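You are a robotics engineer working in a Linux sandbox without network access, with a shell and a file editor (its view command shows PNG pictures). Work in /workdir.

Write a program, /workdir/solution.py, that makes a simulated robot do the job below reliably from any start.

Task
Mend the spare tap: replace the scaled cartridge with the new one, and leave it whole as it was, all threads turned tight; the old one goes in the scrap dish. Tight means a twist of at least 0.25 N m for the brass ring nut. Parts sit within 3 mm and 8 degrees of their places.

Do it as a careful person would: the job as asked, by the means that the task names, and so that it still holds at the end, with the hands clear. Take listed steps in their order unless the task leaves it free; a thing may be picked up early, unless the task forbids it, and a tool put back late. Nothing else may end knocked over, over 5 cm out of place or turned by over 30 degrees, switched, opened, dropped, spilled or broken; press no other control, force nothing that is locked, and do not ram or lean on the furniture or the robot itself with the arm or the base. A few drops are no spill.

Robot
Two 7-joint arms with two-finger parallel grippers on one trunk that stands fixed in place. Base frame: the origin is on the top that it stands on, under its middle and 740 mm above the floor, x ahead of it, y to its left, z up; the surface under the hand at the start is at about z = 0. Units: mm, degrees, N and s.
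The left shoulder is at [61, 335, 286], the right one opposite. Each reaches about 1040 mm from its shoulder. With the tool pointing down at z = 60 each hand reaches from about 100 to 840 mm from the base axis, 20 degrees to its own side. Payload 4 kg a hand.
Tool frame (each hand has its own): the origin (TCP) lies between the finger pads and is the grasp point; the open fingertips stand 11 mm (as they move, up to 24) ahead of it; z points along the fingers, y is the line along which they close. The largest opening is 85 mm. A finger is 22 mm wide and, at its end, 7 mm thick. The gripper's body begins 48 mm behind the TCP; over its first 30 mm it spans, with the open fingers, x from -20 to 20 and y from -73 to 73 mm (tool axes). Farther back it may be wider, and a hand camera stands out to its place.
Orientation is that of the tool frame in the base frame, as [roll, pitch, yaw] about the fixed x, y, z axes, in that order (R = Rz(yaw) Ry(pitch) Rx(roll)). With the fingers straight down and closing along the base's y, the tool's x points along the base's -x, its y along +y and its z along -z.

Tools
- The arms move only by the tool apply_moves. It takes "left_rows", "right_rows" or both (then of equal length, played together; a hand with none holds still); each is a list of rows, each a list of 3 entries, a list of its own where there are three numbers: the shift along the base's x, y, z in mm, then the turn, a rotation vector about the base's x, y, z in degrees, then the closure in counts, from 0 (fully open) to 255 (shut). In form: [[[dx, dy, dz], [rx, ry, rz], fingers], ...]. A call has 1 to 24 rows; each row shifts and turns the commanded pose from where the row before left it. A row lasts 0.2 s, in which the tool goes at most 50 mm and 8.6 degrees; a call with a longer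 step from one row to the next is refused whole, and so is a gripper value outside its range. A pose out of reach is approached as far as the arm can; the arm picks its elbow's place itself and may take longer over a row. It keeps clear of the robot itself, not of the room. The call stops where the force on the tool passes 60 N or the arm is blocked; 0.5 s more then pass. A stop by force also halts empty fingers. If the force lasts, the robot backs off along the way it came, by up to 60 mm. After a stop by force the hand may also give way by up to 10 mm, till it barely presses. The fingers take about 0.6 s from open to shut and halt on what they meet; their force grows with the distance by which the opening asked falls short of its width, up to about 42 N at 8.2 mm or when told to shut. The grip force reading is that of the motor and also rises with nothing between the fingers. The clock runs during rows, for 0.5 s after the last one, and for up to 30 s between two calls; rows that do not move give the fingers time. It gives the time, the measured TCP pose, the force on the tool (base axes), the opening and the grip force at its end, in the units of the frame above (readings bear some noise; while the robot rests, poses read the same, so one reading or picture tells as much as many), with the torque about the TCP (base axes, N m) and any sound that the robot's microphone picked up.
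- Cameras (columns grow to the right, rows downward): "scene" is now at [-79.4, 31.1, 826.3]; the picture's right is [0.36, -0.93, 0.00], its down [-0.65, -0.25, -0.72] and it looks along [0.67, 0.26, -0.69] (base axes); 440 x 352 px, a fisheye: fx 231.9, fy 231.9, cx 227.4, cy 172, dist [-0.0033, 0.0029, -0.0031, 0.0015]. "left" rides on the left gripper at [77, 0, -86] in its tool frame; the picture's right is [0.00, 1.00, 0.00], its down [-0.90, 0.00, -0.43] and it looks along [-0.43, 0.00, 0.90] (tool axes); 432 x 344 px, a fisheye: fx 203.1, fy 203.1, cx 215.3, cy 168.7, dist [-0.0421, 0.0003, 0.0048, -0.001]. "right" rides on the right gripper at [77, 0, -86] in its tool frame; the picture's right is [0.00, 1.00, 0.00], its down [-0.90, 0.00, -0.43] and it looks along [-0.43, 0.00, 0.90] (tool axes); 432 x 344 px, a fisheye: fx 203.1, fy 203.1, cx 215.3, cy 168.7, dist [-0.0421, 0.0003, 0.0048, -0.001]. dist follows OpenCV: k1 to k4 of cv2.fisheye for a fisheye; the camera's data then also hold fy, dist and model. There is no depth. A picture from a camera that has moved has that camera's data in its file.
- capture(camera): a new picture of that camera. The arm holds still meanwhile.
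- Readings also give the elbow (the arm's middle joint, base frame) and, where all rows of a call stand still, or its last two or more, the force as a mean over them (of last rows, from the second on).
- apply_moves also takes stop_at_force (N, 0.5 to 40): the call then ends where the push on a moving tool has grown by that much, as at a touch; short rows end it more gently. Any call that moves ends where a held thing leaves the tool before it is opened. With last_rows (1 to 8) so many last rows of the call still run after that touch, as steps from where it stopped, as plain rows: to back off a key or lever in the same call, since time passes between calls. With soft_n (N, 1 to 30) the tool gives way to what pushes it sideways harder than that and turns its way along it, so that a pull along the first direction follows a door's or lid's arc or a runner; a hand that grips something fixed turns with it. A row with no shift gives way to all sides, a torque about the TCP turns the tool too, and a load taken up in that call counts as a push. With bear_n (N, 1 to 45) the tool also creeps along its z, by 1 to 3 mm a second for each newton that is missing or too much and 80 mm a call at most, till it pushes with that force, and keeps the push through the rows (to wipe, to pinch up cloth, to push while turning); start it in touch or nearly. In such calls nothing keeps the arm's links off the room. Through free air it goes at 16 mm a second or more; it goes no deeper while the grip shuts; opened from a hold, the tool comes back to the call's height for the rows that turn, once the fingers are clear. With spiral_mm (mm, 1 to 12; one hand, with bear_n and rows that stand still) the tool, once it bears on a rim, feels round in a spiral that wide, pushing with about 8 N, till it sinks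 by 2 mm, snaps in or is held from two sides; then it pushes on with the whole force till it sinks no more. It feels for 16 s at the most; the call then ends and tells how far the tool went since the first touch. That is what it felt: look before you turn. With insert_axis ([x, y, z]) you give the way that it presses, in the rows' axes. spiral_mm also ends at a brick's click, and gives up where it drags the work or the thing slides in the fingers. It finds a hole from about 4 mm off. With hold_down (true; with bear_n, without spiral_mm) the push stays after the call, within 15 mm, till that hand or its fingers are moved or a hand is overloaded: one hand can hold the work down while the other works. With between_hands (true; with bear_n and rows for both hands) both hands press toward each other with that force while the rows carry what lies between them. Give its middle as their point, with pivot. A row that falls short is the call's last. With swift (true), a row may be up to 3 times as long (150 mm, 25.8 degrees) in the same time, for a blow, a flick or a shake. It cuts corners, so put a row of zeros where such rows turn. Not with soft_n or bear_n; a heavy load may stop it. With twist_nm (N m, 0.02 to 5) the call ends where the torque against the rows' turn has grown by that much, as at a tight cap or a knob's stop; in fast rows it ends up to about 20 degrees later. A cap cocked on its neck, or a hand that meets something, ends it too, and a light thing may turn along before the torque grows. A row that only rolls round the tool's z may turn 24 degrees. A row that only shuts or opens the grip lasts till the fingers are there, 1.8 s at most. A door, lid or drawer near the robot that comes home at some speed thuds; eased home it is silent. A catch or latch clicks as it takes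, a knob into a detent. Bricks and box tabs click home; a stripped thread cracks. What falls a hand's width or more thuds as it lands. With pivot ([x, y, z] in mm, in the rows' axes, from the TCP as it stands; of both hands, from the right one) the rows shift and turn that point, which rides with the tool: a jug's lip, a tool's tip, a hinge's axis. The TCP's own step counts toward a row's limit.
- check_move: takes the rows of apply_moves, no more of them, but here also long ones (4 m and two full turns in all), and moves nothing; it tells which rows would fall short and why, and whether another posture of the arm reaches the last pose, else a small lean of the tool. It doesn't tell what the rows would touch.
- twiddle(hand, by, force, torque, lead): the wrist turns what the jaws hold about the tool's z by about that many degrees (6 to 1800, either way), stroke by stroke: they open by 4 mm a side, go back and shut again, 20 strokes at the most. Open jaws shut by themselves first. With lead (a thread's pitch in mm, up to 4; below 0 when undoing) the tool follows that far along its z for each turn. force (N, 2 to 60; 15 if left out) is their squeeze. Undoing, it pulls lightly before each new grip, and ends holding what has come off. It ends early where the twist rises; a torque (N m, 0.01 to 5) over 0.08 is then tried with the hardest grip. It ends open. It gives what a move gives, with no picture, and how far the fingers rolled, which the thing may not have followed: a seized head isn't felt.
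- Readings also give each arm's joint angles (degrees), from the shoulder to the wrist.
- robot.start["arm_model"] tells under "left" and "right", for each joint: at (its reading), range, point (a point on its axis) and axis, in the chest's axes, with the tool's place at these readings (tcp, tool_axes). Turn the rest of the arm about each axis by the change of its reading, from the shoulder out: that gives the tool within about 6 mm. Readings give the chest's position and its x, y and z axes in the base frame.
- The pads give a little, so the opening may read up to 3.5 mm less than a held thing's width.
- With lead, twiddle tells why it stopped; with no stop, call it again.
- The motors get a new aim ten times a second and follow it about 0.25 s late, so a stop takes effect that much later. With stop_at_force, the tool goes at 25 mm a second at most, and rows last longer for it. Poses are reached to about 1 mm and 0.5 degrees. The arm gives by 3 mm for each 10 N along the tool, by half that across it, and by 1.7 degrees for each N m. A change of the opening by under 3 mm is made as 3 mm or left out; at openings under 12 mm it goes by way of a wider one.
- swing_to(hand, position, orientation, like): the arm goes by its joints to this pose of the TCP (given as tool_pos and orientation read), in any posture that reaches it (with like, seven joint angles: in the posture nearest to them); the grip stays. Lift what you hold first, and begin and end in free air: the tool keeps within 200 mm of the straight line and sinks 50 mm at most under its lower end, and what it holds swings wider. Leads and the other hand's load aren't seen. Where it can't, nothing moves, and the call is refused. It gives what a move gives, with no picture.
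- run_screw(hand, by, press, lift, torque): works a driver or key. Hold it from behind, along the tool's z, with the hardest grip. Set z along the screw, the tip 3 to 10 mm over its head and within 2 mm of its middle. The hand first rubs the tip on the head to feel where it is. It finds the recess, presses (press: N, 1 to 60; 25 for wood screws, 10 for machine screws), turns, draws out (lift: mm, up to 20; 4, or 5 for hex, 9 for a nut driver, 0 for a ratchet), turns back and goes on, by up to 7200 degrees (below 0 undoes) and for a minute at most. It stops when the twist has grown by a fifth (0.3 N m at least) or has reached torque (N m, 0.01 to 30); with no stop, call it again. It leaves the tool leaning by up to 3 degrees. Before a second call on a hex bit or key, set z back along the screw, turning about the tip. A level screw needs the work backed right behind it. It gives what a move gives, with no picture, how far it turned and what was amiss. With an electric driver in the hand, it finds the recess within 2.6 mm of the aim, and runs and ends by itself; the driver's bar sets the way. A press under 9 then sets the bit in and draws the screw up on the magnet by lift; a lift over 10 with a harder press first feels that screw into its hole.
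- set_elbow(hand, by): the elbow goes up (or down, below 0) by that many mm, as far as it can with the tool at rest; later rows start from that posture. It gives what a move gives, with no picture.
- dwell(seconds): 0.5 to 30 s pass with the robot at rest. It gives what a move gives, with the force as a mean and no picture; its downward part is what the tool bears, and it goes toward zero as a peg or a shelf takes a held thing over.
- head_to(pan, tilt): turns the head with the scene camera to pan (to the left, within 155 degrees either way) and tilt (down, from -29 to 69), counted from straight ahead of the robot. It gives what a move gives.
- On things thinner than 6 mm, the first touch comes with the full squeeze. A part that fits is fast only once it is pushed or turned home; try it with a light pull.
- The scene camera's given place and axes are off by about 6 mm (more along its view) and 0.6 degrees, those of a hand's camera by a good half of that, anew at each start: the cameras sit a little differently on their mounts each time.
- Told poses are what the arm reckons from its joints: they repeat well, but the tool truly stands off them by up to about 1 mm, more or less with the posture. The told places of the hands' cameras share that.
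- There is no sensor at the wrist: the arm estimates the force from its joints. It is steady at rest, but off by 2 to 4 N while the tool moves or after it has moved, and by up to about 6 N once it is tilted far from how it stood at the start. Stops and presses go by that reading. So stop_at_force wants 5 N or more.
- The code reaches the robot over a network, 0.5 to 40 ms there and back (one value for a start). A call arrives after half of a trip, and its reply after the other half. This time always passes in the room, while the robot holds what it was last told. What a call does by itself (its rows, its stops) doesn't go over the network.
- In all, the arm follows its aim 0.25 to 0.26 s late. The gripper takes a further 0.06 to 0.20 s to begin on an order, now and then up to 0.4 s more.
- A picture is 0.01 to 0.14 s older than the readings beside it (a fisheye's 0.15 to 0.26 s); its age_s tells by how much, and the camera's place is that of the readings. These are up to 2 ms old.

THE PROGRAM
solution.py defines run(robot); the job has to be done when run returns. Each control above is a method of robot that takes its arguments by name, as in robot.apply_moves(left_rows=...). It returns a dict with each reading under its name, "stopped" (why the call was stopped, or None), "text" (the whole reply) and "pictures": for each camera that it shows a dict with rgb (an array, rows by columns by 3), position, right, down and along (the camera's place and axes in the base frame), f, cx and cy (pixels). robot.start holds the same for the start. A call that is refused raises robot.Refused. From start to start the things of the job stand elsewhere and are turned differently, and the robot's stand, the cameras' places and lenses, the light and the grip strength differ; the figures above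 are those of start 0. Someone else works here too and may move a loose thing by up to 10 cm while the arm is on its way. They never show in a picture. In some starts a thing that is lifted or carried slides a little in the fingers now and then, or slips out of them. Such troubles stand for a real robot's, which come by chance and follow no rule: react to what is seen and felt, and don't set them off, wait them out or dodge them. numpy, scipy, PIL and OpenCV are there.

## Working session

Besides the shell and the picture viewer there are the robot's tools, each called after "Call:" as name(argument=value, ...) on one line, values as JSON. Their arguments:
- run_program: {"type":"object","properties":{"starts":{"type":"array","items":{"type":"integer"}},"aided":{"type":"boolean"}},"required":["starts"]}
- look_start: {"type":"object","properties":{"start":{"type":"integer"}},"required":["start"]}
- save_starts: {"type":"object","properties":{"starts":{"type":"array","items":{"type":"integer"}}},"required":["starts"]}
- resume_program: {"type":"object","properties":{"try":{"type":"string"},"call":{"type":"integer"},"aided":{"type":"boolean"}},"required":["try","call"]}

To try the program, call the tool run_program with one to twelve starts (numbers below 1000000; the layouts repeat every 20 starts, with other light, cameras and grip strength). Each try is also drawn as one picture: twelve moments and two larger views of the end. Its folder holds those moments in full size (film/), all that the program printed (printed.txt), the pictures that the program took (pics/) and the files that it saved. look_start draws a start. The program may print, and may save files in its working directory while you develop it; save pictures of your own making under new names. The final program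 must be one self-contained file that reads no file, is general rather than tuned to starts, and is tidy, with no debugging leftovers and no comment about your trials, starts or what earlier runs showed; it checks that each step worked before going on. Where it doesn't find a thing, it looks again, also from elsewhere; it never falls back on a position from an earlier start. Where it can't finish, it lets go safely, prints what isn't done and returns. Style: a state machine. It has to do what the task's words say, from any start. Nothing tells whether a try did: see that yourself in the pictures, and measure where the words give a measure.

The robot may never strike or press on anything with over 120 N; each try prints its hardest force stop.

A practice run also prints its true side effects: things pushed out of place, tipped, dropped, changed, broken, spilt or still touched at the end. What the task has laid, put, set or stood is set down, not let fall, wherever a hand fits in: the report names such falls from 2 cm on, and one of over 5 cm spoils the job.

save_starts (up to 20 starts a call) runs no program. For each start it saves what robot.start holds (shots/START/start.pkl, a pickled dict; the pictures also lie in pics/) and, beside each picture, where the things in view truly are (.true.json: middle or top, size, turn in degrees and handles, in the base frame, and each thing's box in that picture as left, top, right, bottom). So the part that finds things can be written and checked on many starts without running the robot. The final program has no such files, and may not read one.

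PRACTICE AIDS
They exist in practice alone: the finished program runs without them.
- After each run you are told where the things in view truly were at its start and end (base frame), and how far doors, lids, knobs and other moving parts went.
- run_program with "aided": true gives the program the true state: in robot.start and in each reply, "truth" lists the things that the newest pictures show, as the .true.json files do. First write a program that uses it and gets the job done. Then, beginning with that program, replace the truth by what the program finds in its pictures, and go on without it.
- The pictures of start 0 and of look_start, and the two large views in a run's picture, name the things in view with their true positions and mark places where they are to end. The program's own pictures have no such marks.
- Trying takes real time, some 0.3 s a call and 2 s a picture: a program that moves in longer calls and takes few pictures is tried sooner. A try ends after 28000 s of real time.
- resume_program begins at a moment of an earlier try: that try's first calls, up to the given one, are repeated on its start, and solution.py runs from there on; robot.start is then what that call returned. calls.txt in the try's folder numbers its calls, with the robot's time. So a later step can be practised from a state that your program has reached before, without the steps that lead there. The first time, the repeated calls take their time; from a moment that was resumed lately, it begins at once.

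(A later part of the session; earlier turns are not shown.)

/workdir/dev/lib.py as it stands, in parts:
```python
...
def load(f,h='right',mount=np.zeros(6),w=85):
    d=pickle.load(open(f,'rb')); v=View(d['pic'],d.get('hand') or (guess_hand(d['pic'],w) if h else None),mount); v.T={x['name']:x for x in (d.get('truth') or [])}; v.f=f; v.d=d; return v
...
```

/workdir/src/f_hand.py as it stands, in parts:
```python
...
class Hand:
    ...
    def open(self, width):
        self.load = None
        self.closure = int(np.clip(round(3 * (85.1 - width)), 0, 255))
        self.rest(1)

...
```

```bash
cd /workdir && cat src/c_tap.py src/d_parts.py src/e_room.py
```

```text
# ---------------------------------------------------------------- the tap

PLATE_SIZE, PLATE_TOP, PLATE_OFFSET = (180.0, 140.0), 8.0, 30.0


@dataclass
class Tap:
    """The foot of the tap's axis and the direction of its spout."""
    place: np.ndarray
    yaw: float

    def plate_middle(self):
        return self.place + PLATE_OFFSET * heading(self.yaw)

    def outline(self, eye):
        """Points where the plate ends against the table for this eye, and their normals."""
        points, normals = rim_points(PLATE_SIZE, self.yaw, 5.0, 8.0)
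        points = points + self.plate_middle()
        facing = ((eye - points) * normals).sum(axis=1) > 0
        return points + np.where(facing, 0.0, PLATE_TOP)[:, None] * UP, normals

    def hides(self, eye, points):
        """Which points the tap's body, spout or lever may cover."""
        hidden = np.zeros(points.shape[:-1], bool)
        along, across = heading(self.yaw), heading(self.yaw + 90)
        for z in np.arange(10.0, 175.0, 8.0):
            share = (z - eye[2]) / (points[..., 2] - eye[2])
            spot = eye + share[..., None] * (points - eye) - self.place
            u, v = spot @ along, spot @ across
            hidden |= np.hypot(u, v) < 31
            if 55 < z < 100 or z > 145:
                hidden |= (u > 0) & (u < (138 if z < 100 else 99)) & (np.abs(v) < 19)
        return hidden


def find_tap(views):
    """A rough pose of the tap, from its dark plate on the table, or None."""
    teal = table_layer(views, "teal", PLATE_TOP)
    score, middle, yaw = find_rectangle(teal, table_layer(views, "wood", 0), PLATE_SIZE, 8.0)
    if score < 0.25:
        return None
    along, across = np.meshgrid(np.linspace(-85, 85, 35), np.linspace(-60, 60, 25))
    top = at(middle, PLATE_TOP) + along[..., None] * heading(yaw) + across[..., None] * heading(yaw + 90)

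    def bare_share(tap):
        bare = [view.read(view.teal, top)[view.shows(top) & ~tap.hides(view.place, top)] for view in views]
        return np.concatenate(bare).mean()

    return max((Tap(middle - PLATE_OFFSET * heading(way), way) for way in (yaw, yaw - 180)), key=bare_share)


def plate_edges(view, tap, reach):
    """Where the plate's outline is seen: the points' numbers, their pixels and normals."""
    points, normals = tap.outline(view.place)
    pixels = view.project(points)
    tangent = view.project(points + np.cross(UP, normals)) - pixels
    across = tangent[:, ::-1] * [1, -1] / np.linalg.norm(tangent, axis=1)[:, None]
    across *= np.sign(((view.project(points + normals) - pixels) * across).sum(axis=1))[:, None]
    steps = np.arange(-reach - 4, reach + 4.01, 0.25)
    lines = pixels[:, None] + steps[:, None] * across[:, None]
    teal, wood = view.pick(view.teal, lines), view.pick(view.wood, lines)
    red = view.pick(view.rgb, lines) @ np.array([1.0, 0.0, -0.7], np.float32)
    slope = (red[:, 20:-12] - red[:, 12:-20]) * teal[:, :-32] * np.maximum(wood[:, 32:], 0.3)
    clear = np.ones(len(points), bool)
    for side in (-6.0, 6.0):
        clear &= view.shows(points + side * normals) & ~tap.hides(view.place, points + side * normals)
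    numbers, found = [], []
    for i in np.flatnonzero(clear & (slope.max(axis=1) > 5)):
        stretch = red[i, slope[i].argmax():][2:31]
        low, high = stretch[:3].mean(), stretch[-3:].mean()
        if high - low > 12:
            bright = np.clip((stretch - low) / (high - low), -0.1, 1.1)
            offset = steps[slope[i].argmax() + 30] + 0.125 - 0.25 * bright.sum()
            numbers.append(i)
            found.append(pixels[i] + offset * across[i])
    return numbers, np.reshape(found, (-1, 2)), across[numbers]


def fit_tap(views, tap, mount=None):
    """Refine the tap's pose on the plate's edges, and the camera's mount if one is given.

    Returns the pose, or None if the edges do not bear it out, and the mount.
    """
    state = np.concatenate([tap.place[:2], [tap.yaw, 0.0], [] if mount is None else mount])

    def pose(values):
        if mount is not None:
            for view in views:
                view.remount(values[4:])
        return Tap(at(values, 0), values[2])

    def misses(values, edges):
        guess = pose(values)
        return np.concatenate([
            ((view.project(guess.outline(view.place)[0][numbers]) - pixels) * across).sum(axis=1) + values[3]
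            for view, (numbers, pixels, across) in zip(views, edges)])

    def cost(values, edges):
        prior = values[3:] / np.array([0.5, 3, 3, 3, 0.4, 0.4, 0.4])[:len(values) - 3]
        return np.concatenate([misses(values, edges), 0.5 * prior])

    for reach in (9, 4, 2):
        edges = [plate_edges(view, pose(state), reach) for view in views]
        if sum(len(numbers) for numbers, _, _ in edges) < 20:
            return None, mount
        state = least_squares(cost, state, args=(edges,), loss="cauchy", f_scale=reach / 5, max_nfev=20).x
    fitting = np.abs(misses(state, edges)) < 0.8
    normals = rim_points(PLATE_SIZE, 0, 5.0, 8.0)[1][np.concatenate([numbers for numbers, _, _ in edges]).astype(int)]
    if np.abs(normals[fitting, :2]).sum(axis=0).min() < 8 * len(views) or fitting.mean() < 0.7:
        return None, mount
    return pose(state), (None if mount is None else state[4:])


# ---------------------------------------------------------------- loose things

@dataclass(frozen=True)
class Part:
    name: str
    width: float    # across the jaws
    height: float
    hold: float     # the TCP's height over its foot
    seat: float     # its foot's height in the whole tap
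    entered: float  # with its foot below this height it has found its way on
    crown: float    # the height, in the whole tap, at which the fingertips meet it
    span: float     # their opening for that


HANDLE = Part("handle", 48, 36, 25, 131, 142, 156, 14)
DOME = Part("dome cover", 52, 38, 32, 92, 108, 128.5, 36)
NUT = Part("ring nut", 47, 26, 25, 96, 110, 122, 30)
OLD = Part("scaled cartridge", 35, 66, 49.5, 80, 96, 146, 0)
NEW = Part("new cartridge", 35, 66, 44, 80, 96, 146, 0)

THREAD_PITCH, THREAD_LENGTH = 1.5, 4.5
LEVER_LENGTH = 93.0
DISH_SIZE, DISH_RIM, DISH_FLOOR = (130.0, 110.0), 25.0, 4.0


@dataclass
class Pose:
    """A part's foot, and how it lies: pitched from upright toward the yaw."""
    foot: np.ndarray
    yaw: float = 0.0
    pitch: float = 0.0

    def axes(self):
        return turn("z", self.yaw) @ turn("y", self.pitch)

    def along(self, height):
        return self.foot + height * self.axes()[:, 2]


def find_dish(views):
    """The pose of the red dish, or None."""
    red = table_layer(views, "red", DISH_RIM - 5)
    score, middle, yaw = find_rectangle(red, 1.0 - red, DISH_SIZE, 9.0)
    return Pose(at(middle, DISH_FLOOR), yaw) if score > 0.35 else None


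# ---------------------------------------------------------------- room for the hand

SHOULDER = np.array([61.0, -335.0, 286.0])
WRIST_BACK, WRIST_NEAR, WRIST_FAR = 310.0, 270.0, 700.0
ROLL_RANGE = 140.0
TRAVEL = 215.0


def tool_axes(phi, tilt=0.0):
    """The tool with its camera toward phi, and its wrist leaning that way by tilt."""
    return turn("z", phi + 180) @ turn("y", -tilt) @ np.diag([-1.0, 1.0, -1.0])


def outward(place):
    return bearing(place - SHOULDER)


def unwound(phi, place):
    """The same direction, counted as the wrist can roll to it at this place."""
    return outward(place) + wrap(phi - outward(place))


def in_reach(place, phi, tilt=0.0):
    wrist = place - WRIST_BACK * tool_axes(phi, tilt)[:, 2]
    span = np.linalg.norm(wrist - SHOULDER)
    return WRIST_NEAR < span < WRIST_FAR and abs(wrap(phi - outward(wrist))) < ROLL_RANGE


def hand_points(opening):
    """Points on the outside of the gripper, its camera and the wrist, in tool axes."""
    half, tip = opening / 2, fingertip(opening - 25)
    rings = [(11, half, tip), (11, half + 9, tip), (11, half + 16, -10), (20, half + 31, -35), (20, 73, -60)]
    points = [(sx * x, sy * y, z) for x, y, z in rings for sx in (-1, 1) for sy in (-1, 1)]
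    points += [(x, y, -78) for x in (55, 80, 108) for y in (-25, 0, 25)]
    points += [(*(55 * heading(angle)[:2]), z) for z in range(-100, -380, -45) for angle in range(0, 360, 60)]
    return np.array(points, float)


class Room:
    """How high things stand on the table, and how far the hand keeps from them."""

    LEVELS = np.array([0.0, 22.0, 45.0, 75.0, 110.0, 150.0, 200.0, 270.0])

    def __init__(self, bare, tap, dish, parts):
        taken = (~bare).astype(np.uint8)
        large = cv2.morphologyEx(taken, cv2.MORPH_OPEN, np.ones((39, 39), np.uint8))
        large = cv2.dilate(large, np.ones((13, 13), np.uint8)) & taken
        depth = cv2.distanceTransform(large, cv2.DIST_L2, 5) * TABLE.cell
        self.height = np.maximum(20.0 * taken, np.minimum(265.0, 30.0 * large + 3.0 * depth))
        self.height[:, [0, -1]] = self.height[[0, -1]] = 265.0
        self.add_box(tap.plate_middle(), tap.yaw, PLATE_SIZE, PLATE_TOP)
        self.add_box(tap.place + 52 * heading(tap.yaw), tap.yaw, (160, 36), 95)
        self.add_box(tap.place, tap.yaw, (58, 58), 148)
        if dish is not None:
            self.add_box(dish.foot, dish.yaw, DISH_SIZE, DISH_RIM)
        for part, pose in parts.items():
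            span = part.width if pose.pitch % 180 == 0 else max(part.width, part.height)
            self.add_box(pose.along(part.height / 2), pose.yaw, (span, part.width), part.height + 8)
            if part is HANDLE:
                self.add_box(pose.foot + LEVER_LENGTH / 2 * heading(pose.yaw), pose.yaw, (LEVER_LENGTH, 24), 36)
        self.gaps = np.dstack([
            np.minimum(cv2.distanceTransform((self.height <= level).astype(np.uint8), cv2.DIST_L2, 5), 100) * TABLE.cell
            for level in self.LEVELS])

    def add_box(self, middle, yaw, size, height):
        local = np.abs((TABLE.xy - middle[:2]) @ turn("z", yaw)[:2, :2])
        inside = (local <= np.array(size) / 2).all(axis=2)
        self.height[inside] = np.maximum(self.height[inside], height)

    def gap(self, points):
        """The least level distance of these points from what stands as high as they do."""
        level = np.maximum(np.searchsorted(self.LEVELS, points[..., 2]) - 1, 0)
        gaps = np.take_along_axis(TABLE.value(self.gaps, points), level[..., None], -1)
        return gaps[..., 0].min(axis=-1)

    def hand_gap(self, places, phi, tilt, opening):
        return self.gap(places[..., None, :] + hand_points(opening) @ tool_axes(phi, tilt).T)

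    def free_spot(self, part, tilt, near, lever=None):
        """Where to stand a part so that it is easy to take up again: a TCP place and phi.

        lever is the direction of the handle's lever, counted from phi.
        """
        spots = TABLE.points(part.hold)[::3, ::3].reshape(-1, 3)
        span = np.linalg.norm((spots - SHOULDER)[:, :2], axis=1)
        spots = spots[(span > 300) & (span < 620) & (spots[:, 0] > 120)]
        way = near + np.linspace(0, 1, 12)[:, None] * (spots[:, None] - near)
        room = np.minimum(self.gap(spots[:, None] * [1, 1, 0]) - part.width / 2 - 30,
                          self.gap(way * [1, 1, 0] + 160 * UP) - 45)
        worth = np.minimum(room, 25) - 0.03 * np.linalg.norm((spots - near)[:, :2], axis=1)
        order = np.argsort(-worth)[:400]
        spots, worth = spots[order], worth[order]
        phis = np.arange(0.0, 360.0, 15.0)
        fit = np.array([np.minimum(self.hand_gap(spots, phi, 0, 80), 35) for phi in phis])
        fit = np.minimum(fit, np.roll(fit, 6, axis=0)) if lever is None else fit
        choices = []
        for k, phi in enumerate(phis):
            room = np.minimum(fit[k], self.hand_gap(spots, phi, tilt, part.width + 15))
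            twist = np.abs(wrap(phi - np.array([outward(spot) for spot in spots])))
            if lever is not None:
                bar = np.array([50.0, 75.0, 100.0])[:, None] * heading(phi + lever)
                room = np.minimum(room, self.gap(spots[:, None] * [1, 1, 0] + bar) - 20)
                twist = np.abs(wrap(phi + lever + 180 - np.array([outward(spot) for spot in spots])))
            total = worth + room - 0.03 * twist - 2.0 * np.maximum(twist - 100, 0)
            choices += [(total[i], room[i], spots[i], phi) for i in np.flatnonzero(room > 8)]
        for _, _, spot, phi in sorted(choices, key=lambda choice: -choice[0]):
            if in_reach(spot, phi, tilt) and in_reach(at(spot, TRAVEL), phi, tilt):
                return spot, phi
        raise Trouble(f"there is no free place for the {part.name}")


def bare_in(view):
    """Which cells of TABLE this view shows, and which of them look like the wood around them."""
    points = TABLE.points(0)
    seen = view.shows(points)
    wood = (view.read(view.wood, points) > 0.5) & seen
    ruddy = view.read(view.ruddy, points)
    usual = ruddy
    for _ in range(2):
        weight = (wood & (ruddy > usual - 0.04)).astype(np.float32)
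        usual = cv2.GaussianBlur(ruddy * weight, (0, 0), 20) / (cv2.GaussianBlur(weight, (0, 0), 20) + 1e-4)
    bare = wood & (ruddy > usual - 0.075)
    return seen, cv2.erode((bare | ~seen).astype(np.uint8), np.ones((3, 3), np.uint8)).astype(bool) & seen


def bare_table(views):
    """The cells of TABLE that most views show as bare wood."""
    seen, bare = np.sum([bare_in(view) for view in views], axis=0)
    bare = (bare >= np.maximum(0.5 * seen, 1)).astype(np.uint8)
    return cv2.morphologyEx(cv2.medianBlur(bare, 3), cv2.MORPH_OPEN, np.ones((5, 5), np.uint8)) > 0
```

```bash
cd /workdir && cat src/f_hand.py dev/tail.py dev/build.sh dev/lib.py
```

```text
# ---------------------------------------------------------------- the hand

class Dropped(Trouble):
    """The part has left the fingers."""


class Hand:
    """The right arm: it moves, grips, feels, listens and looks."""

    def __init__(self, robot):
        self.robot = robot
        self.mount = np.zeros(6)
        self.closure = 0
        self.load = None
        self.sounds = ""
        self.tilt = 0.0
        self.phi = outward(np.array(robot.start["right_tool_pos"])) + robot.start["right_joint angles"][6]
        self.take_in(robot.start)

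    def take_in(self, reply):
        self.place, self.axes, self.opening = hand_state(reply, "right")
        self.phi += wrap(bearing(self.axes[:, 1]) + 90 - self.phi)
        self.twist = reply["right_ft_torque"][2]
        self.sounds += " ".join(line for line in reply.get("text", "").splitlines() if "heard" in line)

    def play(self, steps, **guard):
        """Run (shift, turn) steps.  Tells whether a guard stopped them."""
        rows = [[list(map(float, shift)), list(map(float, spin)), self.closure] for shift, spin in steps]
        while rows:
            batch, rows = rows[:24], rows[24:]
            reply = self.robot.apply_moves(right_rows=batch, **guard)
            self.phi += sum(row[1][2] for row in batch) / 2
            self.take_in(reply)
            stopped = reply["stopped"] or ""
            if self.load and (self.opening < 4 or "left the tool" in stopped):
                part, self.load = self.load, None
                raise Dropped(f"the {part.name} slipped out of the fingers")
            if "left the tool" in stopped:
                done = re.search(r"row (\d+)", stopped)
                rows = batch[max(int(done[1]), 1) if done else 1:] + rows
            elif stopped and not guard:
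                raise Trouble(f"the arm was stopped: {stopped}")
            elif stopped:
                return True
        return False

    def rest(self, rows=2, **guard):
        return self.play([(np.zeros(3), np.zeros(3))] * rows, **guard)

    def nudge(self, rise, step=4.0, **guard):
        count = int(np.ceil(abs(rise) / step))
        return self.play([(UP * rise / count, np.zeros(3))] * count, **guard)

    def roll(self, angle, step=8.0, **guard):
        """Turn about the tool's own axis; positive is anticlockwise from above."""
        count = max(1, int(np.ceil(abs(angle) / step)))
        return self.play([(np.zeros(3), UP * angle / count)] * count, **guard)

    def go(self, place, phi=None, tilt=None, step=40.0, settle=2, **guard):
        """Go straight to a pose, from free air."""
        phi = self.phi if phi is None else phi
        tilt = self.tilt if tilt is None else tilt
        was = -np.degrees(np.arcsin(self.axes[:, 2] @ heading(self.phi)))
        count = int(np.ceil(max(np.linalg.norm(place - self.place) / step, np.hypot(phi - self.phi, tilt - was) / 7.5, 1)))
        frames = [self.axes] + [tool_axes(self.phi + (phi - self.phi) * share, was + (tilt - was) * share)
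                                for share in np.arange(1, count + 1) / count]
        steps = [((place - self.place) / count, Rotation.from_matrix(after @ before.T).as_rotvec(degrees=True))
                 for before, after in zip(frames, frames[1:])]
        self.tilt = tilt
        if self.play(steps + [(np.zeros(3), np.zeros(3))] * settle, **guard):
            return True
        if np.linalg.norm(place - self.place) > 8:
            raise Trouble("the arm cannot reach its aim")
        return False

    def rise(self, z=TRAVEL):
        if self.place[2] < z - 3:
            self.go(at(self.place, z), step=25.0, settle=0)

    def travel(self, place, phi, tilt=0.0):
        """Go to a pose over the top of everything on the table."""
        self.rise()
        self.go(at(place, max(place[2], TRAVEL)), unwound(phi, place), tilt)
        if place[2] < TRAVEL:
            self.go(place, step=25.0)

    def lower(self, z, step=2.0, force=6.0):
        """Go down to z, or until something holds the hand up there.  Tells whether it did."""
        last = np.inf
        while self.place[2] > z + 0.5:
            if not self.nudge(z - self.place[2], step, stop_at_force=force):
                return False
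            if self.place[2] > last - 1.5:
                return True
            last = self.place[2]
        return last < np.inf

    def open(self, width):
        self.load = None
        self.closure = int(np.clip(round(3 * (85.1 - width)), 0, 255))
        self.rest(1)

    def grip(self, part):
        self.closure = 255
        self.rest(1)
        if abs(self.opening - part.width) > 4:
            raise Trouble(f"the fingers did not close on the {part.name}")

    def look(self):
        picture = self.robot.capture(camera="right")["pictures"]["right"]
        return View(picture, (self.place, self.axes, self.opening), self.mount)


def hand_state(reply, side):
    axes = Rotation.from_euler("xyz", reply[side + "_orientation"], degrees=True).as_matrix()
    return np.array(reply[side + "_tool_pos"], float), axes, reply[side + "_grip_width"]


# ======== DEV
import pickle as _pk, time as _tm
_TN={HANDLE:'mixer handle',DOME:'chrome dome cover',NUT:'brass ring nut',OLD:'scaled cartridge',NEW:'new cartridge'}
_S=dict(meta=[],state='',truth={},job=None,t0=_tm.time(),n=0)
def _log(*a):
    with open('log.txt','a') as f: print(*a,file=f)
def _name(part,T):
    key={HANDLE:'handle',DOME:'dome',NUT:'nut',OLD:'scaled',NEW:'new cart'}[part]
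    return next((T[k] for k in T if key in k and 'goal' not in k and 'centre' in T[k]),None)
class _Robot:
    def __init__(s,r): s.r=r; s.start=r.start; s.Refused=r.Refused
    def __getattr__(s,k): return getattr(s.r,k)
    def apply_moves(s,**k):
        r=s.r.apply_moves(**k); _S['n']+=1
        if 'right_rows' in k:
            rows=k['right_rows']; d=np.sum([x[0] for x in rows],0); a=np.sum([x[1] for x in rows],0)
            ex=[l for l in r['text'].split('\n') if not l.startswith(('clock','left_','right_','chest','head')) and 'joints allow' not in l and 'as much as' not in l]
            _log(f"{_S['n']} {r['clock']:.0f} {_S['state']} d{np.round(d,1).tolist()} a{a[2]:.0f} g{rows[0][2]}",{x:y for x,y in k.items() if x!='right_rows'} or '','p',r['right_tool_pos'],'F',r['right_contact_force'],'Tz',r['right_ft_torque'][2],'w',r['right_grip_width'],'j7',r['right_joint angles'][6],'STOP' if r['stopped'] else '',ex or '')
        return r
    def capture(s,camera):
        r=s.r.capture(camera=camera); _S['n']+=1; j=_S['job']; h=j.hand
        T={x['name']:x for x in r.get('truth') or []}; _S['truth']=T
        _S['meta'].append(dict(pic=r['pictures'][camera],truth=r.get('truth'),hand=(h.place,h.axes,h.opening) if camera=='right' else None,mount=h.mount,state=_S['state'],part=j.part and j.part.name,load=h.load and h.load.name,tap=j.tap and (j.tap.place,j.tap.yaw),n=_S['n']))
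        m=_S['meta'].pop(); _pk.dump(m,open(f"v{_S['n']:03d}_{_S['state'].replace(':','_')}.pkl",'wb'))
        if h.load and _name(h.load,T):
            t=_name(h.load,T); c=np.array(t['centre'])-(34.5*heading(t['yaw']) if h.load is HANDLE else 0)
            _log('   INHAND',h.load.name,'rel',np.round((c-h.place)@h.axes-[0,0,h.load.hold-h.load.height/2],1).tolist(),'tilt',t['tilt'],'yaw',round(wrap(t['yaw']-h.phi)),'z',h.place[2])
        return r
def _true_pose(part):
    t=_name(part,_S['truth'])
    if not t: return None
    c=np.array(t['centre'],float)-(34.5*heading(t['yaw']) if part is HANDLE else 0)
    if t['tilt']>20: _log('   LYING',t)
    return Pose(at(c,t['foot_top_z'][0]),t['yaw'])
if 'find_part' not in globals():
    def find_part(view,part,near): return _true_pose(part)
for _k in 'clear_view survey calibrate choose take_off park scrap fetch offer screw press inspect recover give_up'.split():
    def _wrap(f,k):
        def g(self,*a):
            _S['state']=k+':'+(self.part.name.split()[0] if self.part else ''); return f(self,*a)
        g.__name__=k; return g
    if hasattr(Job,_k): setattr(Job,_k,_wrap(getattr(Job,_k),_k))
_rise=Hand.rise
def _rise2(self,z=TRAVEL):
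    low=self.place[2]<z-20
    if self.load and low: self.look()
    _rise(self,z)
    if low and self.load: self.look()
if DEV_EXTRA: Hand.rise=_rise2
_tm0=Job.tap_moved
def _tm1(self):
    d=_tm0(self); T=_S['truth'].get('spare mixer tap')
    _log('   TAP moved',round(d,2),np.round(self.tap.place[:2],1).tolist(),T and np.round((self.tap.place-np.array(T['centre'])+35*heading(T['yaw']))[:2],1).tolist()); return d
Job.tap_moved=_tm1
def run(robot):
    j=Job(_Robot(robot)); _S['job']=j
    try: j.run()
    finally: print('real',round(_tm.time()-_S['t0']),'calls',_S['n'])
#!/bin/bash
# build.sh final | dev [extra]
cd /workdir
if [ "$1" = final ]; then cat src/[a-g]_*.py > solution.py
else (cat src/[a-g]_*.py; echo "DEV_EXTRA=${2:-0}"; cat dev/tail.py; [ -n "$3" ] && cat dev/$3) > solution.py; fi
python3 -c "import ast;ast.parse(open('solution.py').read())" && wc -l solution.py
import sys,pickle,glob,time,os
sys.path.insert(0,'/workdir/dev')
from mont import mont
for f in sorted(glob.glob('/workdir/src/[a-e]_*.py')): exec(compile(open(f).read(),f,'exec'))
from geo import start,struth
def hand_of(r,h): return (np.array(r[h+'_tool_pos'],float),Rotation.from_euler('xyz',r[h+'_orientation'],degrees=True).as_matrix(),r[h+'_grip_width'])
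def guess_hand(c,w):
    y=np.array(c['right']); a=np.array(c['along']); dn=np.array(c['down']); z=0.9023*a-0.431*dn; R=np.array([np.cross(y,z),y,z]).T
    return (np.array(c['position'])-R@[77,0,-86],R,w)
def load(f,h='right',mount=np.zeros(6),w=85):
    d=pickle.load(open(f,'rb')); v=View(d['pic'],d.get('hand') or (guess_hand(d['pic'],w) if h else None),mount); v.T={x['name']:x for x in (d.get('truth') or [])}; v.f=f; v.d=d; return v
def true_tap(T):
    t=T['spare mixer tap']; u=heading(t['yaw']); c=[at(t['centre'],0)-35*u]
    return Tap(np.mean(c,0),t['yaw'])
def draw(v,pts=(),s=2,col=(0,255,0),px=()):
    im=cv2.resize(np.clip(v.rgb,0,255).astype(np.uint8),None,fx=s,fy=s,interpolation=cv2.INTER_CUBIC)
    cols=[(0,255,0),(255,0,255),(0,255,255),(255,255,0)]
    for P,c in zip([v.project(np.asarray(p)).reshape(-1,2) for p in pts]+list(px),cols):
        for u in P: cv2.circle(im,tuple(np.rint(((u+0.5)*s-0.5)*16).astype(int)),12,c,-1,cv2.LINE_AA,4)
    return im
np.set_printoptions(precision=2,suppress=True,linewidth=200)
```

```bash
cd /workdir && cat src/g_job.py
```

```text
# ---------------------------------------------------------------- the job

REBUILD = [NEW, NUT, DOME, HANDLE]
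LEFT_REST = np.array([260.0, 570.0, 400.0])
LOOKOUTS = [((250, 0, 350), 170), ((330, 190, 330), 170), ((330, -230, 350), 120), ((330, 0, 330), 10)]
TIGHT = 0.45    # N m
MOST_TROUBLES = 6


class Job:
    """The state machine.  Each state is a method that returns the next one."""

    def __init__(self, robot):
        self.robot, self.hand = robot, Hand(robot)
        self.stack = [OLD, NUT, DOME, HANDLE]
        self.scrapped = False
        self.loose = {}
        self.part = None
        self.lever = 180.0
        self.upright_tilt = 0.0
        self.views, self.bare, self.tap, self.dish = [], None, None, None
        self.troubles = {}

    def run(self):
        state = self.clear_view
        while state:
            try:
                state = state()
            except (Trouble, self.robot.Refused) as trouble:
                print(f"{state.__name__}: {trouble}")
                stage = (self.part, self.scrapped)
                self.troubles[stage] = self.troubles.get(stage, 0) + 1
                state = self.recover if self.troubles[stage] <= MOST_TROUBLES else self.give_up

    # ------------------------------------------------------------ states

    def clear_view(self):
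        """Note what the start shows, and take the left arm out of the way."""
        start = self.robot.start
        self.views = [View(start["pictures"]["scene"])]
        self.views += [View(start["pictures"][side], hand_state(start, side)) for side in ("left", "right")]
        shift = LEFT_REST - start["left_tool_pos"]
        self.robot.apply_moves(left_rows=[[(shift / 16).tolist(), [0, 0, 0], 0]] * 16)
        return self.survey

    def survey(self):
        """Find the tap, the dish and the new cartridge before anything is undone."""
        for place, phi in LOOKOUTS:
            self.hand.travel(np.array(place, float), phi)
            view = self.hand.look()
            self.views.append(view)
            self.tap = find_tap([view]) or self.tap
            self.dish = find_dish([view]) or self.dish
            pose = find_part(view, NEW, None)
            if pose:
                self.loose[NEW] = pose
            if self.tap and self.dish and NEW in self.loose:
                return self.calibrate
        raise Trouble("the tap, the dish and the new cartridge are not all to be seen")

    def calibrate(self):
        """Look at the tap from several sides, to learn how the camera sits on the hand."""
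        views = []
        for z, side in ((330, 90), (TRAVEL, 100), (TRAVEL, 10), (TRAVEL, -80), (330, -30)):
            self.hand.travel(at(self.tap.place, z), outward(self.tap.place) + side)
            views.append(self.hand.look())
        tap, mount = fit_tap(views, find_tap(views) or self.tap, np.zeros(6))
        if tap is None or any(fit is not None and apart(fit.place, tap.place) > 1.5
                              for fit, _ in (fit_tap([view], tap) for view in views)):
            raise Trouble("the views of the tap do not agree")
        self.tap, self.hand.mount = tap, mount
        self.bare = bare_table(self.views + views)
        return self.choose

    def choose(self):
        """Pick the next step from what the tap holds."""
        if OLD in self.stack:
            self.part = self.stack[-1]
            return self.take_off
        if self.scrapped and self.stack == REBUILD:
            return self.inspect
        self.part = REBUILD[len(self.stack)] if self.scrapped else OLD
        return self.fetch

    def take_off(self):
        hand, part = self.hand, self.part
        self.grip_on_tap(part, part.seat)
        if part is NUT:
            self.unscrew()
        if hand.nudge(16, 3.0, stop_at_force=22):
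            raise Trouble(f"the {part.name} does not come off")
        hand.grip(part)
        hand.load = self.stack.pop()
        self.lever, self.upright_tilt = self.tap.yaw - hand.phi, 0.0
        hand.rise()
        return self.scrap if part is OLD else self.park

    def park(self):
        """Stand the held part on a free place of the table."""
        hand, part = self.hand, self.part
        for _ in range(4):
            spot, phi = self.room().free_spot(part, self.upright_tilt, self.tap.place,
                                              self.lever if part is HANDLE else None)
            hand.travel(at(spot, TRAVEL), phi, self.upright_tilt)
            seen, bare = bare_in(hand.look())
            near = seen & (np.linalg.norm(TABLE.xy - spot[:2], axis=2) < part.width / 2 + 12)
            if (near & ~bare).sum() < 12:
                break
            self.bare &= ~(near & ~bare)
        self.set_down(spot)
        self.loose[part] = Pose(at(spot, 0), hand.phi + self.lever)
        hand.rise()
        return self.choose

    def scrap(self):
        """Stand the old cartridge in the dish."""
        hand = self.hand
        for z in (TRAVEL, TRAVEL, 125, 125):
            spot, phi, tilt = self.dish_spot()
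            if z == TRAVEL:
                hand.travel(at(spot, z), phi, tilt)
            else:
                hand.go(at(spot, z), unwound(phi, spot), tilt)
            was, self.dish = self.dish, find_dish([hand.look()]) or self.seek(lambda view: find_dish([view]), "dish")
            if z < TRAVEL and apart(was.foot, self.dish.foot) < 10:
                break
        else:
            raise Trouble("the dish does not stay in its place")
        self.set_down(spot)
        self.scrapped = True
        hand.rise()
        return self.choose

    def fetch(self):
        """Take a loose part up from the table."""
        hand, part = self.hand, self.part
        pose = self.loose[part]
        for _ in range(5):
            grip, phi, tilt, second = self.plan_grip(part, pose)
            hand.open(min(part.width + 30, 85))
            hand.travel(at(grip, TRAVEL), phi, tilt)
            planned = pose
            for z in (part.height + 45, grip[2], None):
                pose = self.loose[part] = self.locate(part, pose)
                if apart(pose.foot, planned.foot) > 10 or pose.pitch != planned.pitch:
                    break
                aim = at(grip + pose.foot - planned.foot, hand.place[2])
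                if z is None:
                    hand.go(aim)
                    return self.take_up(pose, second)
                if z > grip[2]:
                    hand.go(at(aim, z))
                else:
                    hand.go(aim)
                    if hand.lower(z, 5.0, 7.0):
                        break
            hand.rise()
        raise Trouble(f"the fingers cannot get round the {part.name}")

    def take_up(self, pose, second):
        hand, part = self.hand, self.part
        hand.grip(part)
        if second:
            hand.open(part.width + 16)
            hand.roll(second, 15.0)
            hand.grip(part)
        hand.load = part
        del self.loose[part]
        self.lever, self.upright_tilt = pose.yaw - hand.phi, hand.tilt
        hand.rise()
        if part is OLD:
            return self.scrap
        return self.park if hand.tilt or second is None else self.offer

    def offer(self):
        """Lower the held part onto the tap until it rests there."""
        hand, part = self.hand, self.part
        over = (104 if part is NEW else 146) + part.hold + 12
        self.over_tap(over, self.tap.yaw - self.lever if part is HANDLE else self.tap.yaw + 180)
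        hand.go(at(self.tap.place, hand.place[2] - 6))
        hand.lower(part.seat + part.hold - 4)
        if hand.place[2] - part.hold > part.entered:
            hand.rest(4, bear_n=8, spiral_mm=6)
        if hand.place[2] - part.hold > part.entered:
            raise Trouble(f"the {part.name} does not go on")
        hand.open(part.width + 14)
        self.stack.append(part)
        return self.screw if part is NUT else self.press

    def screw(self):
        """Run the nut down its thread and tighten it."""
        hand = self.hand
        turned, seated = 0.0, False
        for _ in range(14):
            self.regrip_nut(max(THREAD_LENGTH - THREAD_PITCH * turned / 360, 0), 90)
            before = hand.phi
            if seated:
                twists = []
                for _ in range(4):
                    hand.roll(-6, 2.0)
                    twists.append(hand.twist)
                if np.mean(twists[-2:]) > TIGHT:
                    hand.open(NUT.width + 14)
                    return self.press
            hand.nudge(-1.5)
            seated = hand.roll(outward(self.tap.place) - 90 - hand.phi, twist_nm=TIGHT)
            turned += before - hand.phi
        raise Trouble("the ring nut does not get tight")

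    def press(self):
        """Feel with the fingertips that the part is home, and push it there if it snaps on."""
        hand, part = self.hand, self.part
        home = part.crown + fingertip(part.span)
        hand.go(at(hand.place, home + 14), unwound(self.tap.yaw + 180, hand.place) if part is NUT else None)
        hand.open(part.span)
        self.tap_moved()
        hand.go(at(self.tap.place, home + 10))
        hand.lower(home - 6)
        if part in (DOME, HANDLE):
            hand.rest(12, bear_n=32)
        error = hand.place[2] - home
        hand.nudge(14)
        hand.rise()
        if abs(error) > 3:
            raise Trouble(f"the {part.name} is not home")
        return self.choose

    def inspect(self):
        self.hand.open(85)
        self.hand.travel(at(self.tap.place, 330), self.tap.yaw + 180)
        print("The tap is mended.")

    def recover(self):
        if self.hand.load:
            self.hand.rise()
            return self.park
        self.hand.open(max(self.hand.opening, 70))
        self.hand.rise()
        return self.choose if self.bare is not None else self.survey

    def give_up(self):
        print("Not done.")

    # ------------------------------------------------------------ steps that states share

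    def room(self, without=None):
        return Room(self.bare, self.tap, self.dish, {part: pose for part, pose in self.loose.items() if part is not without})

    def seek(self, find, name):
        """Look over the table from several places."""
        for place, phi in LOOKOUTS:
            self.hand.travel(np.array(place, float), phi, self.hand.tilt if self.hand.load else 0.0)
            found = find(self.hand.look())
            if found:
                return found
        raise Trouble(f"the {name} is not to be seen")

    def locate(self, part, expected):
        return (find_part(self.hand.look(), part, expected)
                or self.seek(lambda view: find_part(view, part, None), part.name))

    def tap_moved(self):
        """Look at the tap again.  Tells how far it is from where it was thought to be."""
        def find(view):
            rough = find_tap([view])
            return rough and fit_tap([view], rough)[0]

        view = self.hand.look()
        was, self.tap = self.tap, fit_tap([view], self.tap)[0] or find(view) or self.seek(find, "tap")
        return apart(was.place, self.tap.place) + abs(wrap(was.yaw - self.tap.yaw)) / 2

    def over_tap(self, z, phi):
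        facing = phi - self.tap.yaw
        for _ in range(4):
            self.hand.travel(at(self.tap.place, TRAVEL), self.tap.yaw + facing)
            if self.tap_moved() < 5:
                self.hand.go(at(self.tap.place, z))
                if self.tap_moved() < 2:
                    return
        raise Trouble("the tap does not stay in its place")

    def grip_on_tap(self, part, foot):
        hand = self.hand
        hand.open(part.width + 24)
        self.over_tap(foot + part.height + 32, self.tap.yaw + 180)
        if hand.lower(foot + part.hold, 5.0, 7.0):
            raise Trouble(f"the fingers cannot get round the {part.name}")
        if self.tap_moved() > 4:
            raise Trouble("the tap has moved")
        hand.go(at(self.tap.place, foot + part.hold))
        hand.grip(part)

    def regrip_nut(self, lift, side):
        hand = self.hand
        hand.open(NUT.width + 13)
        hand.roll(outward(self.tap.place) + side - hand.phi, 15.0)
        hand.go(at(self.tap.place, NUT.seat + NUT.hold + lift))
        hand.grip(NUT)

    def unscrew(self):
        """Half a turn at a time, until the nut follows a light pull."""
        hand = self.hand
        for stroke in range(12):
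            self.regrip_nut(min(stroke * THREAD_PITCH / 2, THREAD_LENGTH), -90)
            hand.roll(180, 12.0)
            if (stroke + 2) * THREAD_PITCH / 2 <= THREAD_LENGTH:
                continue
            z = hand.place[2]
            hand.nudge(4)
            if hand.place[2] > z + 2.8:
                return
            hand.nudge(-4)
        raise Trouble("the ring nut does not come free")

    def set_down(self, spot):
        """Lower the held part until it stands, and let go."""
        hand = self.hand
        hand.go(at(spot, spot[2] + 30), step=25.0)
        if not hand.lower(spot[2] - 10) or hand.place[2] > spot[2] + 18:
            raise Trouble(f"the {self.part.name} finds no footing")
        hand.open(self.part.width + 18)

    def dish_spot(self):
        """A TCP pose that stands the old cartridge in the dish, as upright as the arm allows."""
        away = heading(outward(self.dish.foot))
        for lean in (0, 8, 16, 24):
            for shift in (0, 15):
                spot = self.dish.foot + shift * away + OLD.hold * UP
                if in_reach(spot, bearing(away), lean) and in_reach(at(spot, TRAVEL), bearing(away), lean):
                    return spot, bearing(away), float(lean)
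        raise Trouble("the dish is out of reach")

    def plan_grip(self, part, pose):
        """The TCP's place, phi and tilt, and the roll to a second grip that centres the part."""
        room, grip = self.room(without=part), pose.along(part.hold)
        opening = min(part.width + 30, 85)

        def worth(phi, tilt):
            if not (in_reach(grip, phi, tilt) and in_reach(at(grip, TRAVEL), phi, tilt)):
                return -np.inf
            return min(room.hand_gap(grip, phi, tilt, opening), 30) - 0.02 * abs(wrap(phi - outward(grip)))

        if part is HANDLE:
            direct = [(worth(pose.yaw + 180, 0), pose.yaw + 180, 0.0)]
            phis = pose.yaw + np.array([0, 20, -20, 40, -40, 180, 160, 200, 140, 220])
        else:
            phis = outward(grip) + np.arange(-135.0, 136.0, 15.0)
            direct = [(min(worth(phis[i], 0), worth(phis[i + 6], 0), worth(phis[i + 3], 0) + 5), phis[i], 90.0)
                      for i in range(len(phis) - 6)]
        score, phi, second = max(direct)
        if score > 5:
            return grip, phi, 0.0, second
        score, phi, tilt = max((worth(phi, tilt) - 0.3 * abs(tilt), phi, tilt)
                               for phi in phis for tilt in (0.0, -10.0, 10.0, -20.0, 20.0, -30.0, 30.0))
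        if score == -np.inf:
            raise Trouble(f"the {part.name} is out of reach")
        return grip, phi, tilt, None


def run(robot):
    Job(robot).run()
```

```bash
cd /workdir && ls runs && ls runs/020_start5 | head -80 && cat dev/mont.py dev/v.py dev/geo.py dev/f.sh && nproc && free -g
```

```text
002_start0
003_start0
004_start0
005_start0
006_start0
007_start0
008_start0
009_start0
010_start0
011_start0
012_start0
013_start0
014_start0
015_start0
016_start1
016_start5
016_start8
017_start1
018_start1
019_start1
020_start0
020_start13
020_start16
020_start18
020_start2
020_start27
020_start3
020_start34
020_start4
020_start5
020_start6
020_start8
calls.txt
film
film.png
log.txt
pics
printed.txt
solution.py
v003_survey_.pkl
v005_calibrate_.pkl
v007_calibrate_.pkl
v009_calibrate_.pkl
v011_calibrate_.pkl
v013_calibrate_.pkl
v016_take_off_handle.pkl
v018_take_off_handle.pkl
v020_take_off_handle.pkl
v025_take_off_handle.pkl
v027_take_off_handle.pkl
v029_park_handle.pkl
v035_take_off_dome.pkl
v037_take_off_dome.pkl
v039_take_off_dome.pkl
v044_take_off_dome.pkl
v046_take_off_dome.pkl
v048_park_dome.pkl
v056_take_off_ring.pkl
v058_take_off_ring.pkl
v060_take_off_ring.pkl
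v110_take_off_ring.pkl
v112_take_off_ring.pkl
v114_park_ring.pkl
v122_take_off_scaled.pkl
v124_take_off_scaled.pkl
v126_take_off_scaled.pkl
v131_take_off_scaled.pkl
v133_take_off_scaled.pkl
v135_scrap_scaled.pkl
v137_scrap_scaled.pkl
v139_scrap_scaled.pkl
v147_fetch_new.pkl
v149_fetch_new.pkl
v152_fetch_new.pkl
v158_fetch_new.pkl
v160_fetch_new.pkl
v162_offer_new.pkl
v164_offer_new.pkl
v171_press_new.pkl
v179_fetch_ring.pkl
v181_fetch_ring.pkl
v184_fetch_ring.pkl
v190_fetch_ring.pkl
v192_fetch_ring.pkl
v194_offer_ring.pkl
v196_offer_ring.pkl
v275_press_ring.pkl
v283_fetch_dome.pkl
v285_fetch_dome.pkl
v288_fetch_dome.pkl
v294_fetch_dome.pkl
v296_fetch_dome.pkl
v298_offer_dome.pkl
v300_offer_dome.pkl
v308_press_dome.pkl
import sys,glob,pickle,numpy as np,cv2
def load(f):
    if f.endswith('.pkl'):
        d=pickle.load(open(f,'rb')); return d['pic']['rgb'] if 'pic' in d else d['rgb']
    return cv2.imread(f)[:,:,::-1]
def mont(fs,out,cols=3,sc=1.5,flip=False,crop=None):
    ims=[]
    for f in fs:
        im=load(f) if isinstance(f,str) else f
        if crop: im=im[crop[1]:crop[3],crop[0]:crop[2]]
        if flip: im=im[::-1,::-1]
        im=cv2.resize(np.ascontiguousarray(im),None,fx=sc,fy=sc,interpolation=cv2.INTER_CUBIC)
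        if isinstance(f,str): cv2.putText(im,f.split('/')[-1][:28],(3,14),0,0.5,(255,255,0),1)
        ims.append(im)
    h=max(i.shape[0] for i in ims); w=max(i.shape[1] for i in ims)
    rows=(len(ims)+cols-1)//cols
    M=np.zeros((h*rows,w*cols,3),np.uint8)
    for i,im in enumerate(ims): M[(i//cols)*h:(i//cols)*h+im.shape[0],(i%cols)*w:(i%cols)*w+im.shape[1]]=im
    cv2.imwrite(out,M[:,:,::-1])
import sys; sys.path.insert(0,'/workdir/dev')
from mont import *
import argparse
a=argparse.ArgumentParser(); a.add_argument('f',nargs='+'); a.add_argument('-o',default='pics/a.png'); a.add_argument('-c',type=int,default=3); a.add_argument('-s',type=float,default=1.3); a.add_argument('-n',action='store_true'); a.add_argument('-r',type=int,nargs=4)
x=a.parse_args(); mont(x.f,x.o,x.c,x.s,not x.n,x.r)
import numpy as np, cv2, pickle, json, glob
class View:
    def __init__(s,p,shift=np.zeros(3),turn=np.zeros(3)):
        s.rgb=p['rgb']; R=np.array([p['right'],p['down'],p['along']],float)
        U,_,V=np.linalg.svd(R); R=U@V
        s.pos=np.array(p['position'],float)+shift@R
        s.R=cv2.Rodrigues(np.radians(np.array(turn,float)))[0]@R
        s.f=np.array([p['f'],p.get('fy',p['f'])]); s.c=np.array([p['cx'],p['cy']]); s.k=np.array(p['dist'],float)
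    def project(s,P):
        q=(np.asarray(P,float)-s.pos)@s.R.T
        r=np.hypot(q[...,0],q[...,1])+1e-9; t=np.arctan2(r,q[...,2]); t2=t*t
        d=t*(1+t2*(s.k[0]+t2*(s.k[1]+t2*(s.k[2]+t2*s.k[3]))))
        return q[...,:2]*(d/r)[...,None]*s.f+s.c
def top(v,x0=-100,x1=750,y0=-650,y1=550,res=2.5,z=0):
    X,Y=np.meshgrid(np.arange(x1,x0,-res),np.arange(y1,y0,-res),indexing='ij')
    uv=v.project(np.stack([X,Y,0*X+z],-1)).astype(np.float32)
    return cv2.remap(v.rgb,uv[...,0],uv[...,1],cv2.INTER_LINEAR)
def start(n): return pickle.load(open(f'/workdir/shots/{n}/start.pkl','rb'))
def struth(n):
    out={}
    for f in glob.glob(f'/workdir/shots/{n}/pics/*.true.json'):
        t=json.load(open(f)); t=t['things'] if isinstance(t,dict) else t
        for x in t:
            if 'centre' not in x: x['centre']=[v for k,v in x.items() if isinstance(v,list) and len(v)==3][0]
            out[x['name']]=x
    return out
sed "s/{'stop_at_force': \([0-9.]*\)}/sf\1/; s/, /,/g; s/ j7 [-0-9.]*//; s/stopped in row.*the torque grew.*/TWIST/; s/d\[0.0,0.0,0.0\] //; s/ a-\?0 / /" | cut -c1-${1:-170}
2
               total        used        free      shared  buff/cache   available
Mem:               3           0           3           0           0           3
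Swap:              0           0           0
```

```bash
cd /workdir && for d in runs/020_start*; do echo $d $(ls $d/v*.pkl | wc -l); done; cat runs/020_start5/printed.txt; tail -12 runs/020_start5/log.txt | cut -c1-260; python3 - <<'E'
import pickle,glob
f=sorted(glob.glob('runs/020_start5/v*.pkl'))[-1]
d=pickle.load(open(f,'rb'))
for t in d['truth']: print(t)
E
```

```text
runs/020_start0 58
runs/020_start13 63
runs/020_start16 72
runs/020_start18 37
runs/020_start2 67
runs/020_start27 58
runs/020_start3 67
runs/020_start34 66
runs/020_start4 28
runs/020_start5 56
runs/020_start6 27
runs/020_start8 71
park: the handle slipped out of the fingers
real 931 calls 315
Traceback (most recent call last):
  File "solution.py", line 1013, in run
    try: j.run()
         ~~~~~^^
  File "solution.py", line 621, in run
    state = state()
  File "solution.py", line 996, in g
    _S['state']=k+':'+(self.part.name.split()[0] if self.part else ''); return f(self,*a)
                                                                               ~^^^^^^^^^
  File "solution.py", line 730, in fetch
    pose = self.loose[part]
           ~~~~~~~~~~^^^^^^
KeyError: Part(name='handle', width=48, height=36, hold=25, seat=131, entered=142, crown=156, span=14)
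304 446 offer:dome d[0.0, 0.0, -5.3] a0 g255 {'stop_at_force': 6.0} p [435.9, 25.5, 125.3] F [-0.9, -0.2, 1.5] Tz -0.01 w 51.8 j7 11.1 STOP 
305 448 offer:dome d[0.0, 0.0, 0.0] a0 g57  p [435.9, 25.4, 125.2] F [-1.0, -0.2, 0.7] Tz -0.01 w 65.9 j7 11.1  
306 449 press:dome d[0.0, 0.0, 40.8] a-0 g57  p [435.7, 25.1, 166.0] F [-1.2, 0.5, -1.7] Tz -0.03 w 65.9 j7 13.0  
307 450 press:dome d[0.0, 0.0, 0.0] a0 g147  p [435.7, 25.1, 165.9] F [-1.3, 0.6, -1.8] Tz -0.01 w 36.0 j7 13.0  
   TAP moved 0.35 [435.2, 25.5] [-2.1, -0.8]
309 451 press:dome d[-0.5, 0.4, -3.9] a0 g147  p [434.5, 25.5, 162.0] F [-1.4, 0.8, 0.0] Tz -0.03 w 36.0 j7 12.7  
310 453 press:dome d[0.0, 0.0, -16.0] a0 g147 {'stop_at_force': 6.0} p [434.9, 26.1, 152.7] F [-1.3, 0.0, 0.8] Tz 0.09 w 36.0 j7 12.3 STOP 
311 455 press:dome d[0.0, 0.0, -6.7] a0 g147 {'stop_at_force': 6.0} p [435.2, 26.4, 152.7] F [-1.0, 0.1, 0.9] Tz 0.1 w 36.0 j7 12.3 STOP 
312 458 press:dome d[0.0, 0.0, 0.0] a0 g147 {'bear_n': 32} p [435.6, 26.4, 151.1] F [-6.2, -7.4, 32.5] Tz 0.17 w 35.3 j7 12.4  ['heard: snap']
313 459 press:dome d[0.0, 0.0, 14.0] a0 g147  p [435.6, 26.0, 152.2] F [-1.4, -1.1, 2.6] Tz 0.12 w 32.4 j7 12.8 STOP ['stopped in row 3 (right hand): the held thing left the tool; the commanded pose is now the measured one']
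314 460 press:dome d[0.0, 0.0, 3.5] a0 g147  p [436.0, 26.2, 154.0] F [-0.7, 0.4, -1.7] Tz 0.04 w 36.4 j7 12.9  
315 461 press:dome d[0.0, 0.0, 61.0] a-0 g147  p [435.8, 26.0, 215.5] F [-0.3, 0.2, -1.3] Tz 0.07 w 36.4 j7 15.6  
{'name': 'spare mixer tap', 'centre': [430.0, -8.0, 52.0], 'size': [190.0, 140.0, 104.0], 'yaw': -102.0, 'tilt': 0, 'foot_top_z': [0.0, 104.0]}
{'name': 'new cartridge', 'centre': [436.0, 26.0, 113.0], 'size': [35.0, 35.0, 66.0], 'yaw': 175.0, 'tilt': 0, 'foot_top_z': [80.0, 146.0]}
{'name': 'brass ring nut', 'centre': [437.0, 26.0, 109.0], 'size': [47.0, 47.0, 26.0], 'yaw': 101.0, 'tilt': 0, 'foot_top_z': [96.0, 122.0]}
{'name': 'chrome dome cover', 'centre': [436.0, 26.0, 112.0], 'size': [52.0, 52.0, 38.0], 'yaw': -152.0, 'tilt': 0, 'foot_top_z': [93.0, 131.0]}
{'name': 'mixer handle', 'centre': [197.0, 41.0, 12.0], 'size': [117.0, 48.0, 36.0], 'yaw': -101.0, 'tilt': 174, 'foot_top_z': [-12.0, 36.0]}
{'name': 'scaled cartridge', 'centre': [377.0, -260.0, 37.0], 'size': [35.0, 35.0, 66.0], 'yaw': -167.0, 'tilt': 0, 'foot_top_z': [4.0, 70.0]}
{'name': 'scrap dish', 'top': [377.0, -261.0, 4.0], 'size': [124.0, 104.0], 'yaw': -115.0}
{'name': 'spare tap leaflet', 'centre': [639.0, -31.0, 133.0], 'size': [420.0, 193.0, 265.0], 'yaw': -91.0, 'tilt': 0, 'foot_top_z': [0.0, 265.0]}
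{'name': 'cartridge board', 'centre': [375.0, 193.0, 4.0], 'size': [120.0, 120.0, 8.0], 'yaw': -102.0, 'tilt': 0, 'foot_top_z': [0.0, 8.0]}
{'name': 'scrap dish', 'centre': [377.0, -261.0, 13.0], 'size': [130.0, 110.0, 25.0], 'yaw': -115.0, 'tilt': 0, 'foot_top_z': [0.0, 25.0]}
{'name': 'mill crank', 'centre': [35.0, 125.0, 13.0], 'size': [102.0, 18.0, 26.0], 'yaw': -178.0, 'tilt': 0, 'foot_top_z': [0.0, 26.0]}
```

```bash
cd /workdir && rm -f pics/a.png && python3 dev/v.py runs/020_start5/v003* runs/020_start5/v147* runs/020_start5/v149* runs/020_start5/v152* runs/020_start5/v179* runs/020_start5/v181* runs/020_start5/v184* runs/020_start5/v283* runs/020_start5/v285* -s 1.4 -n
```

```text
(no output)
```

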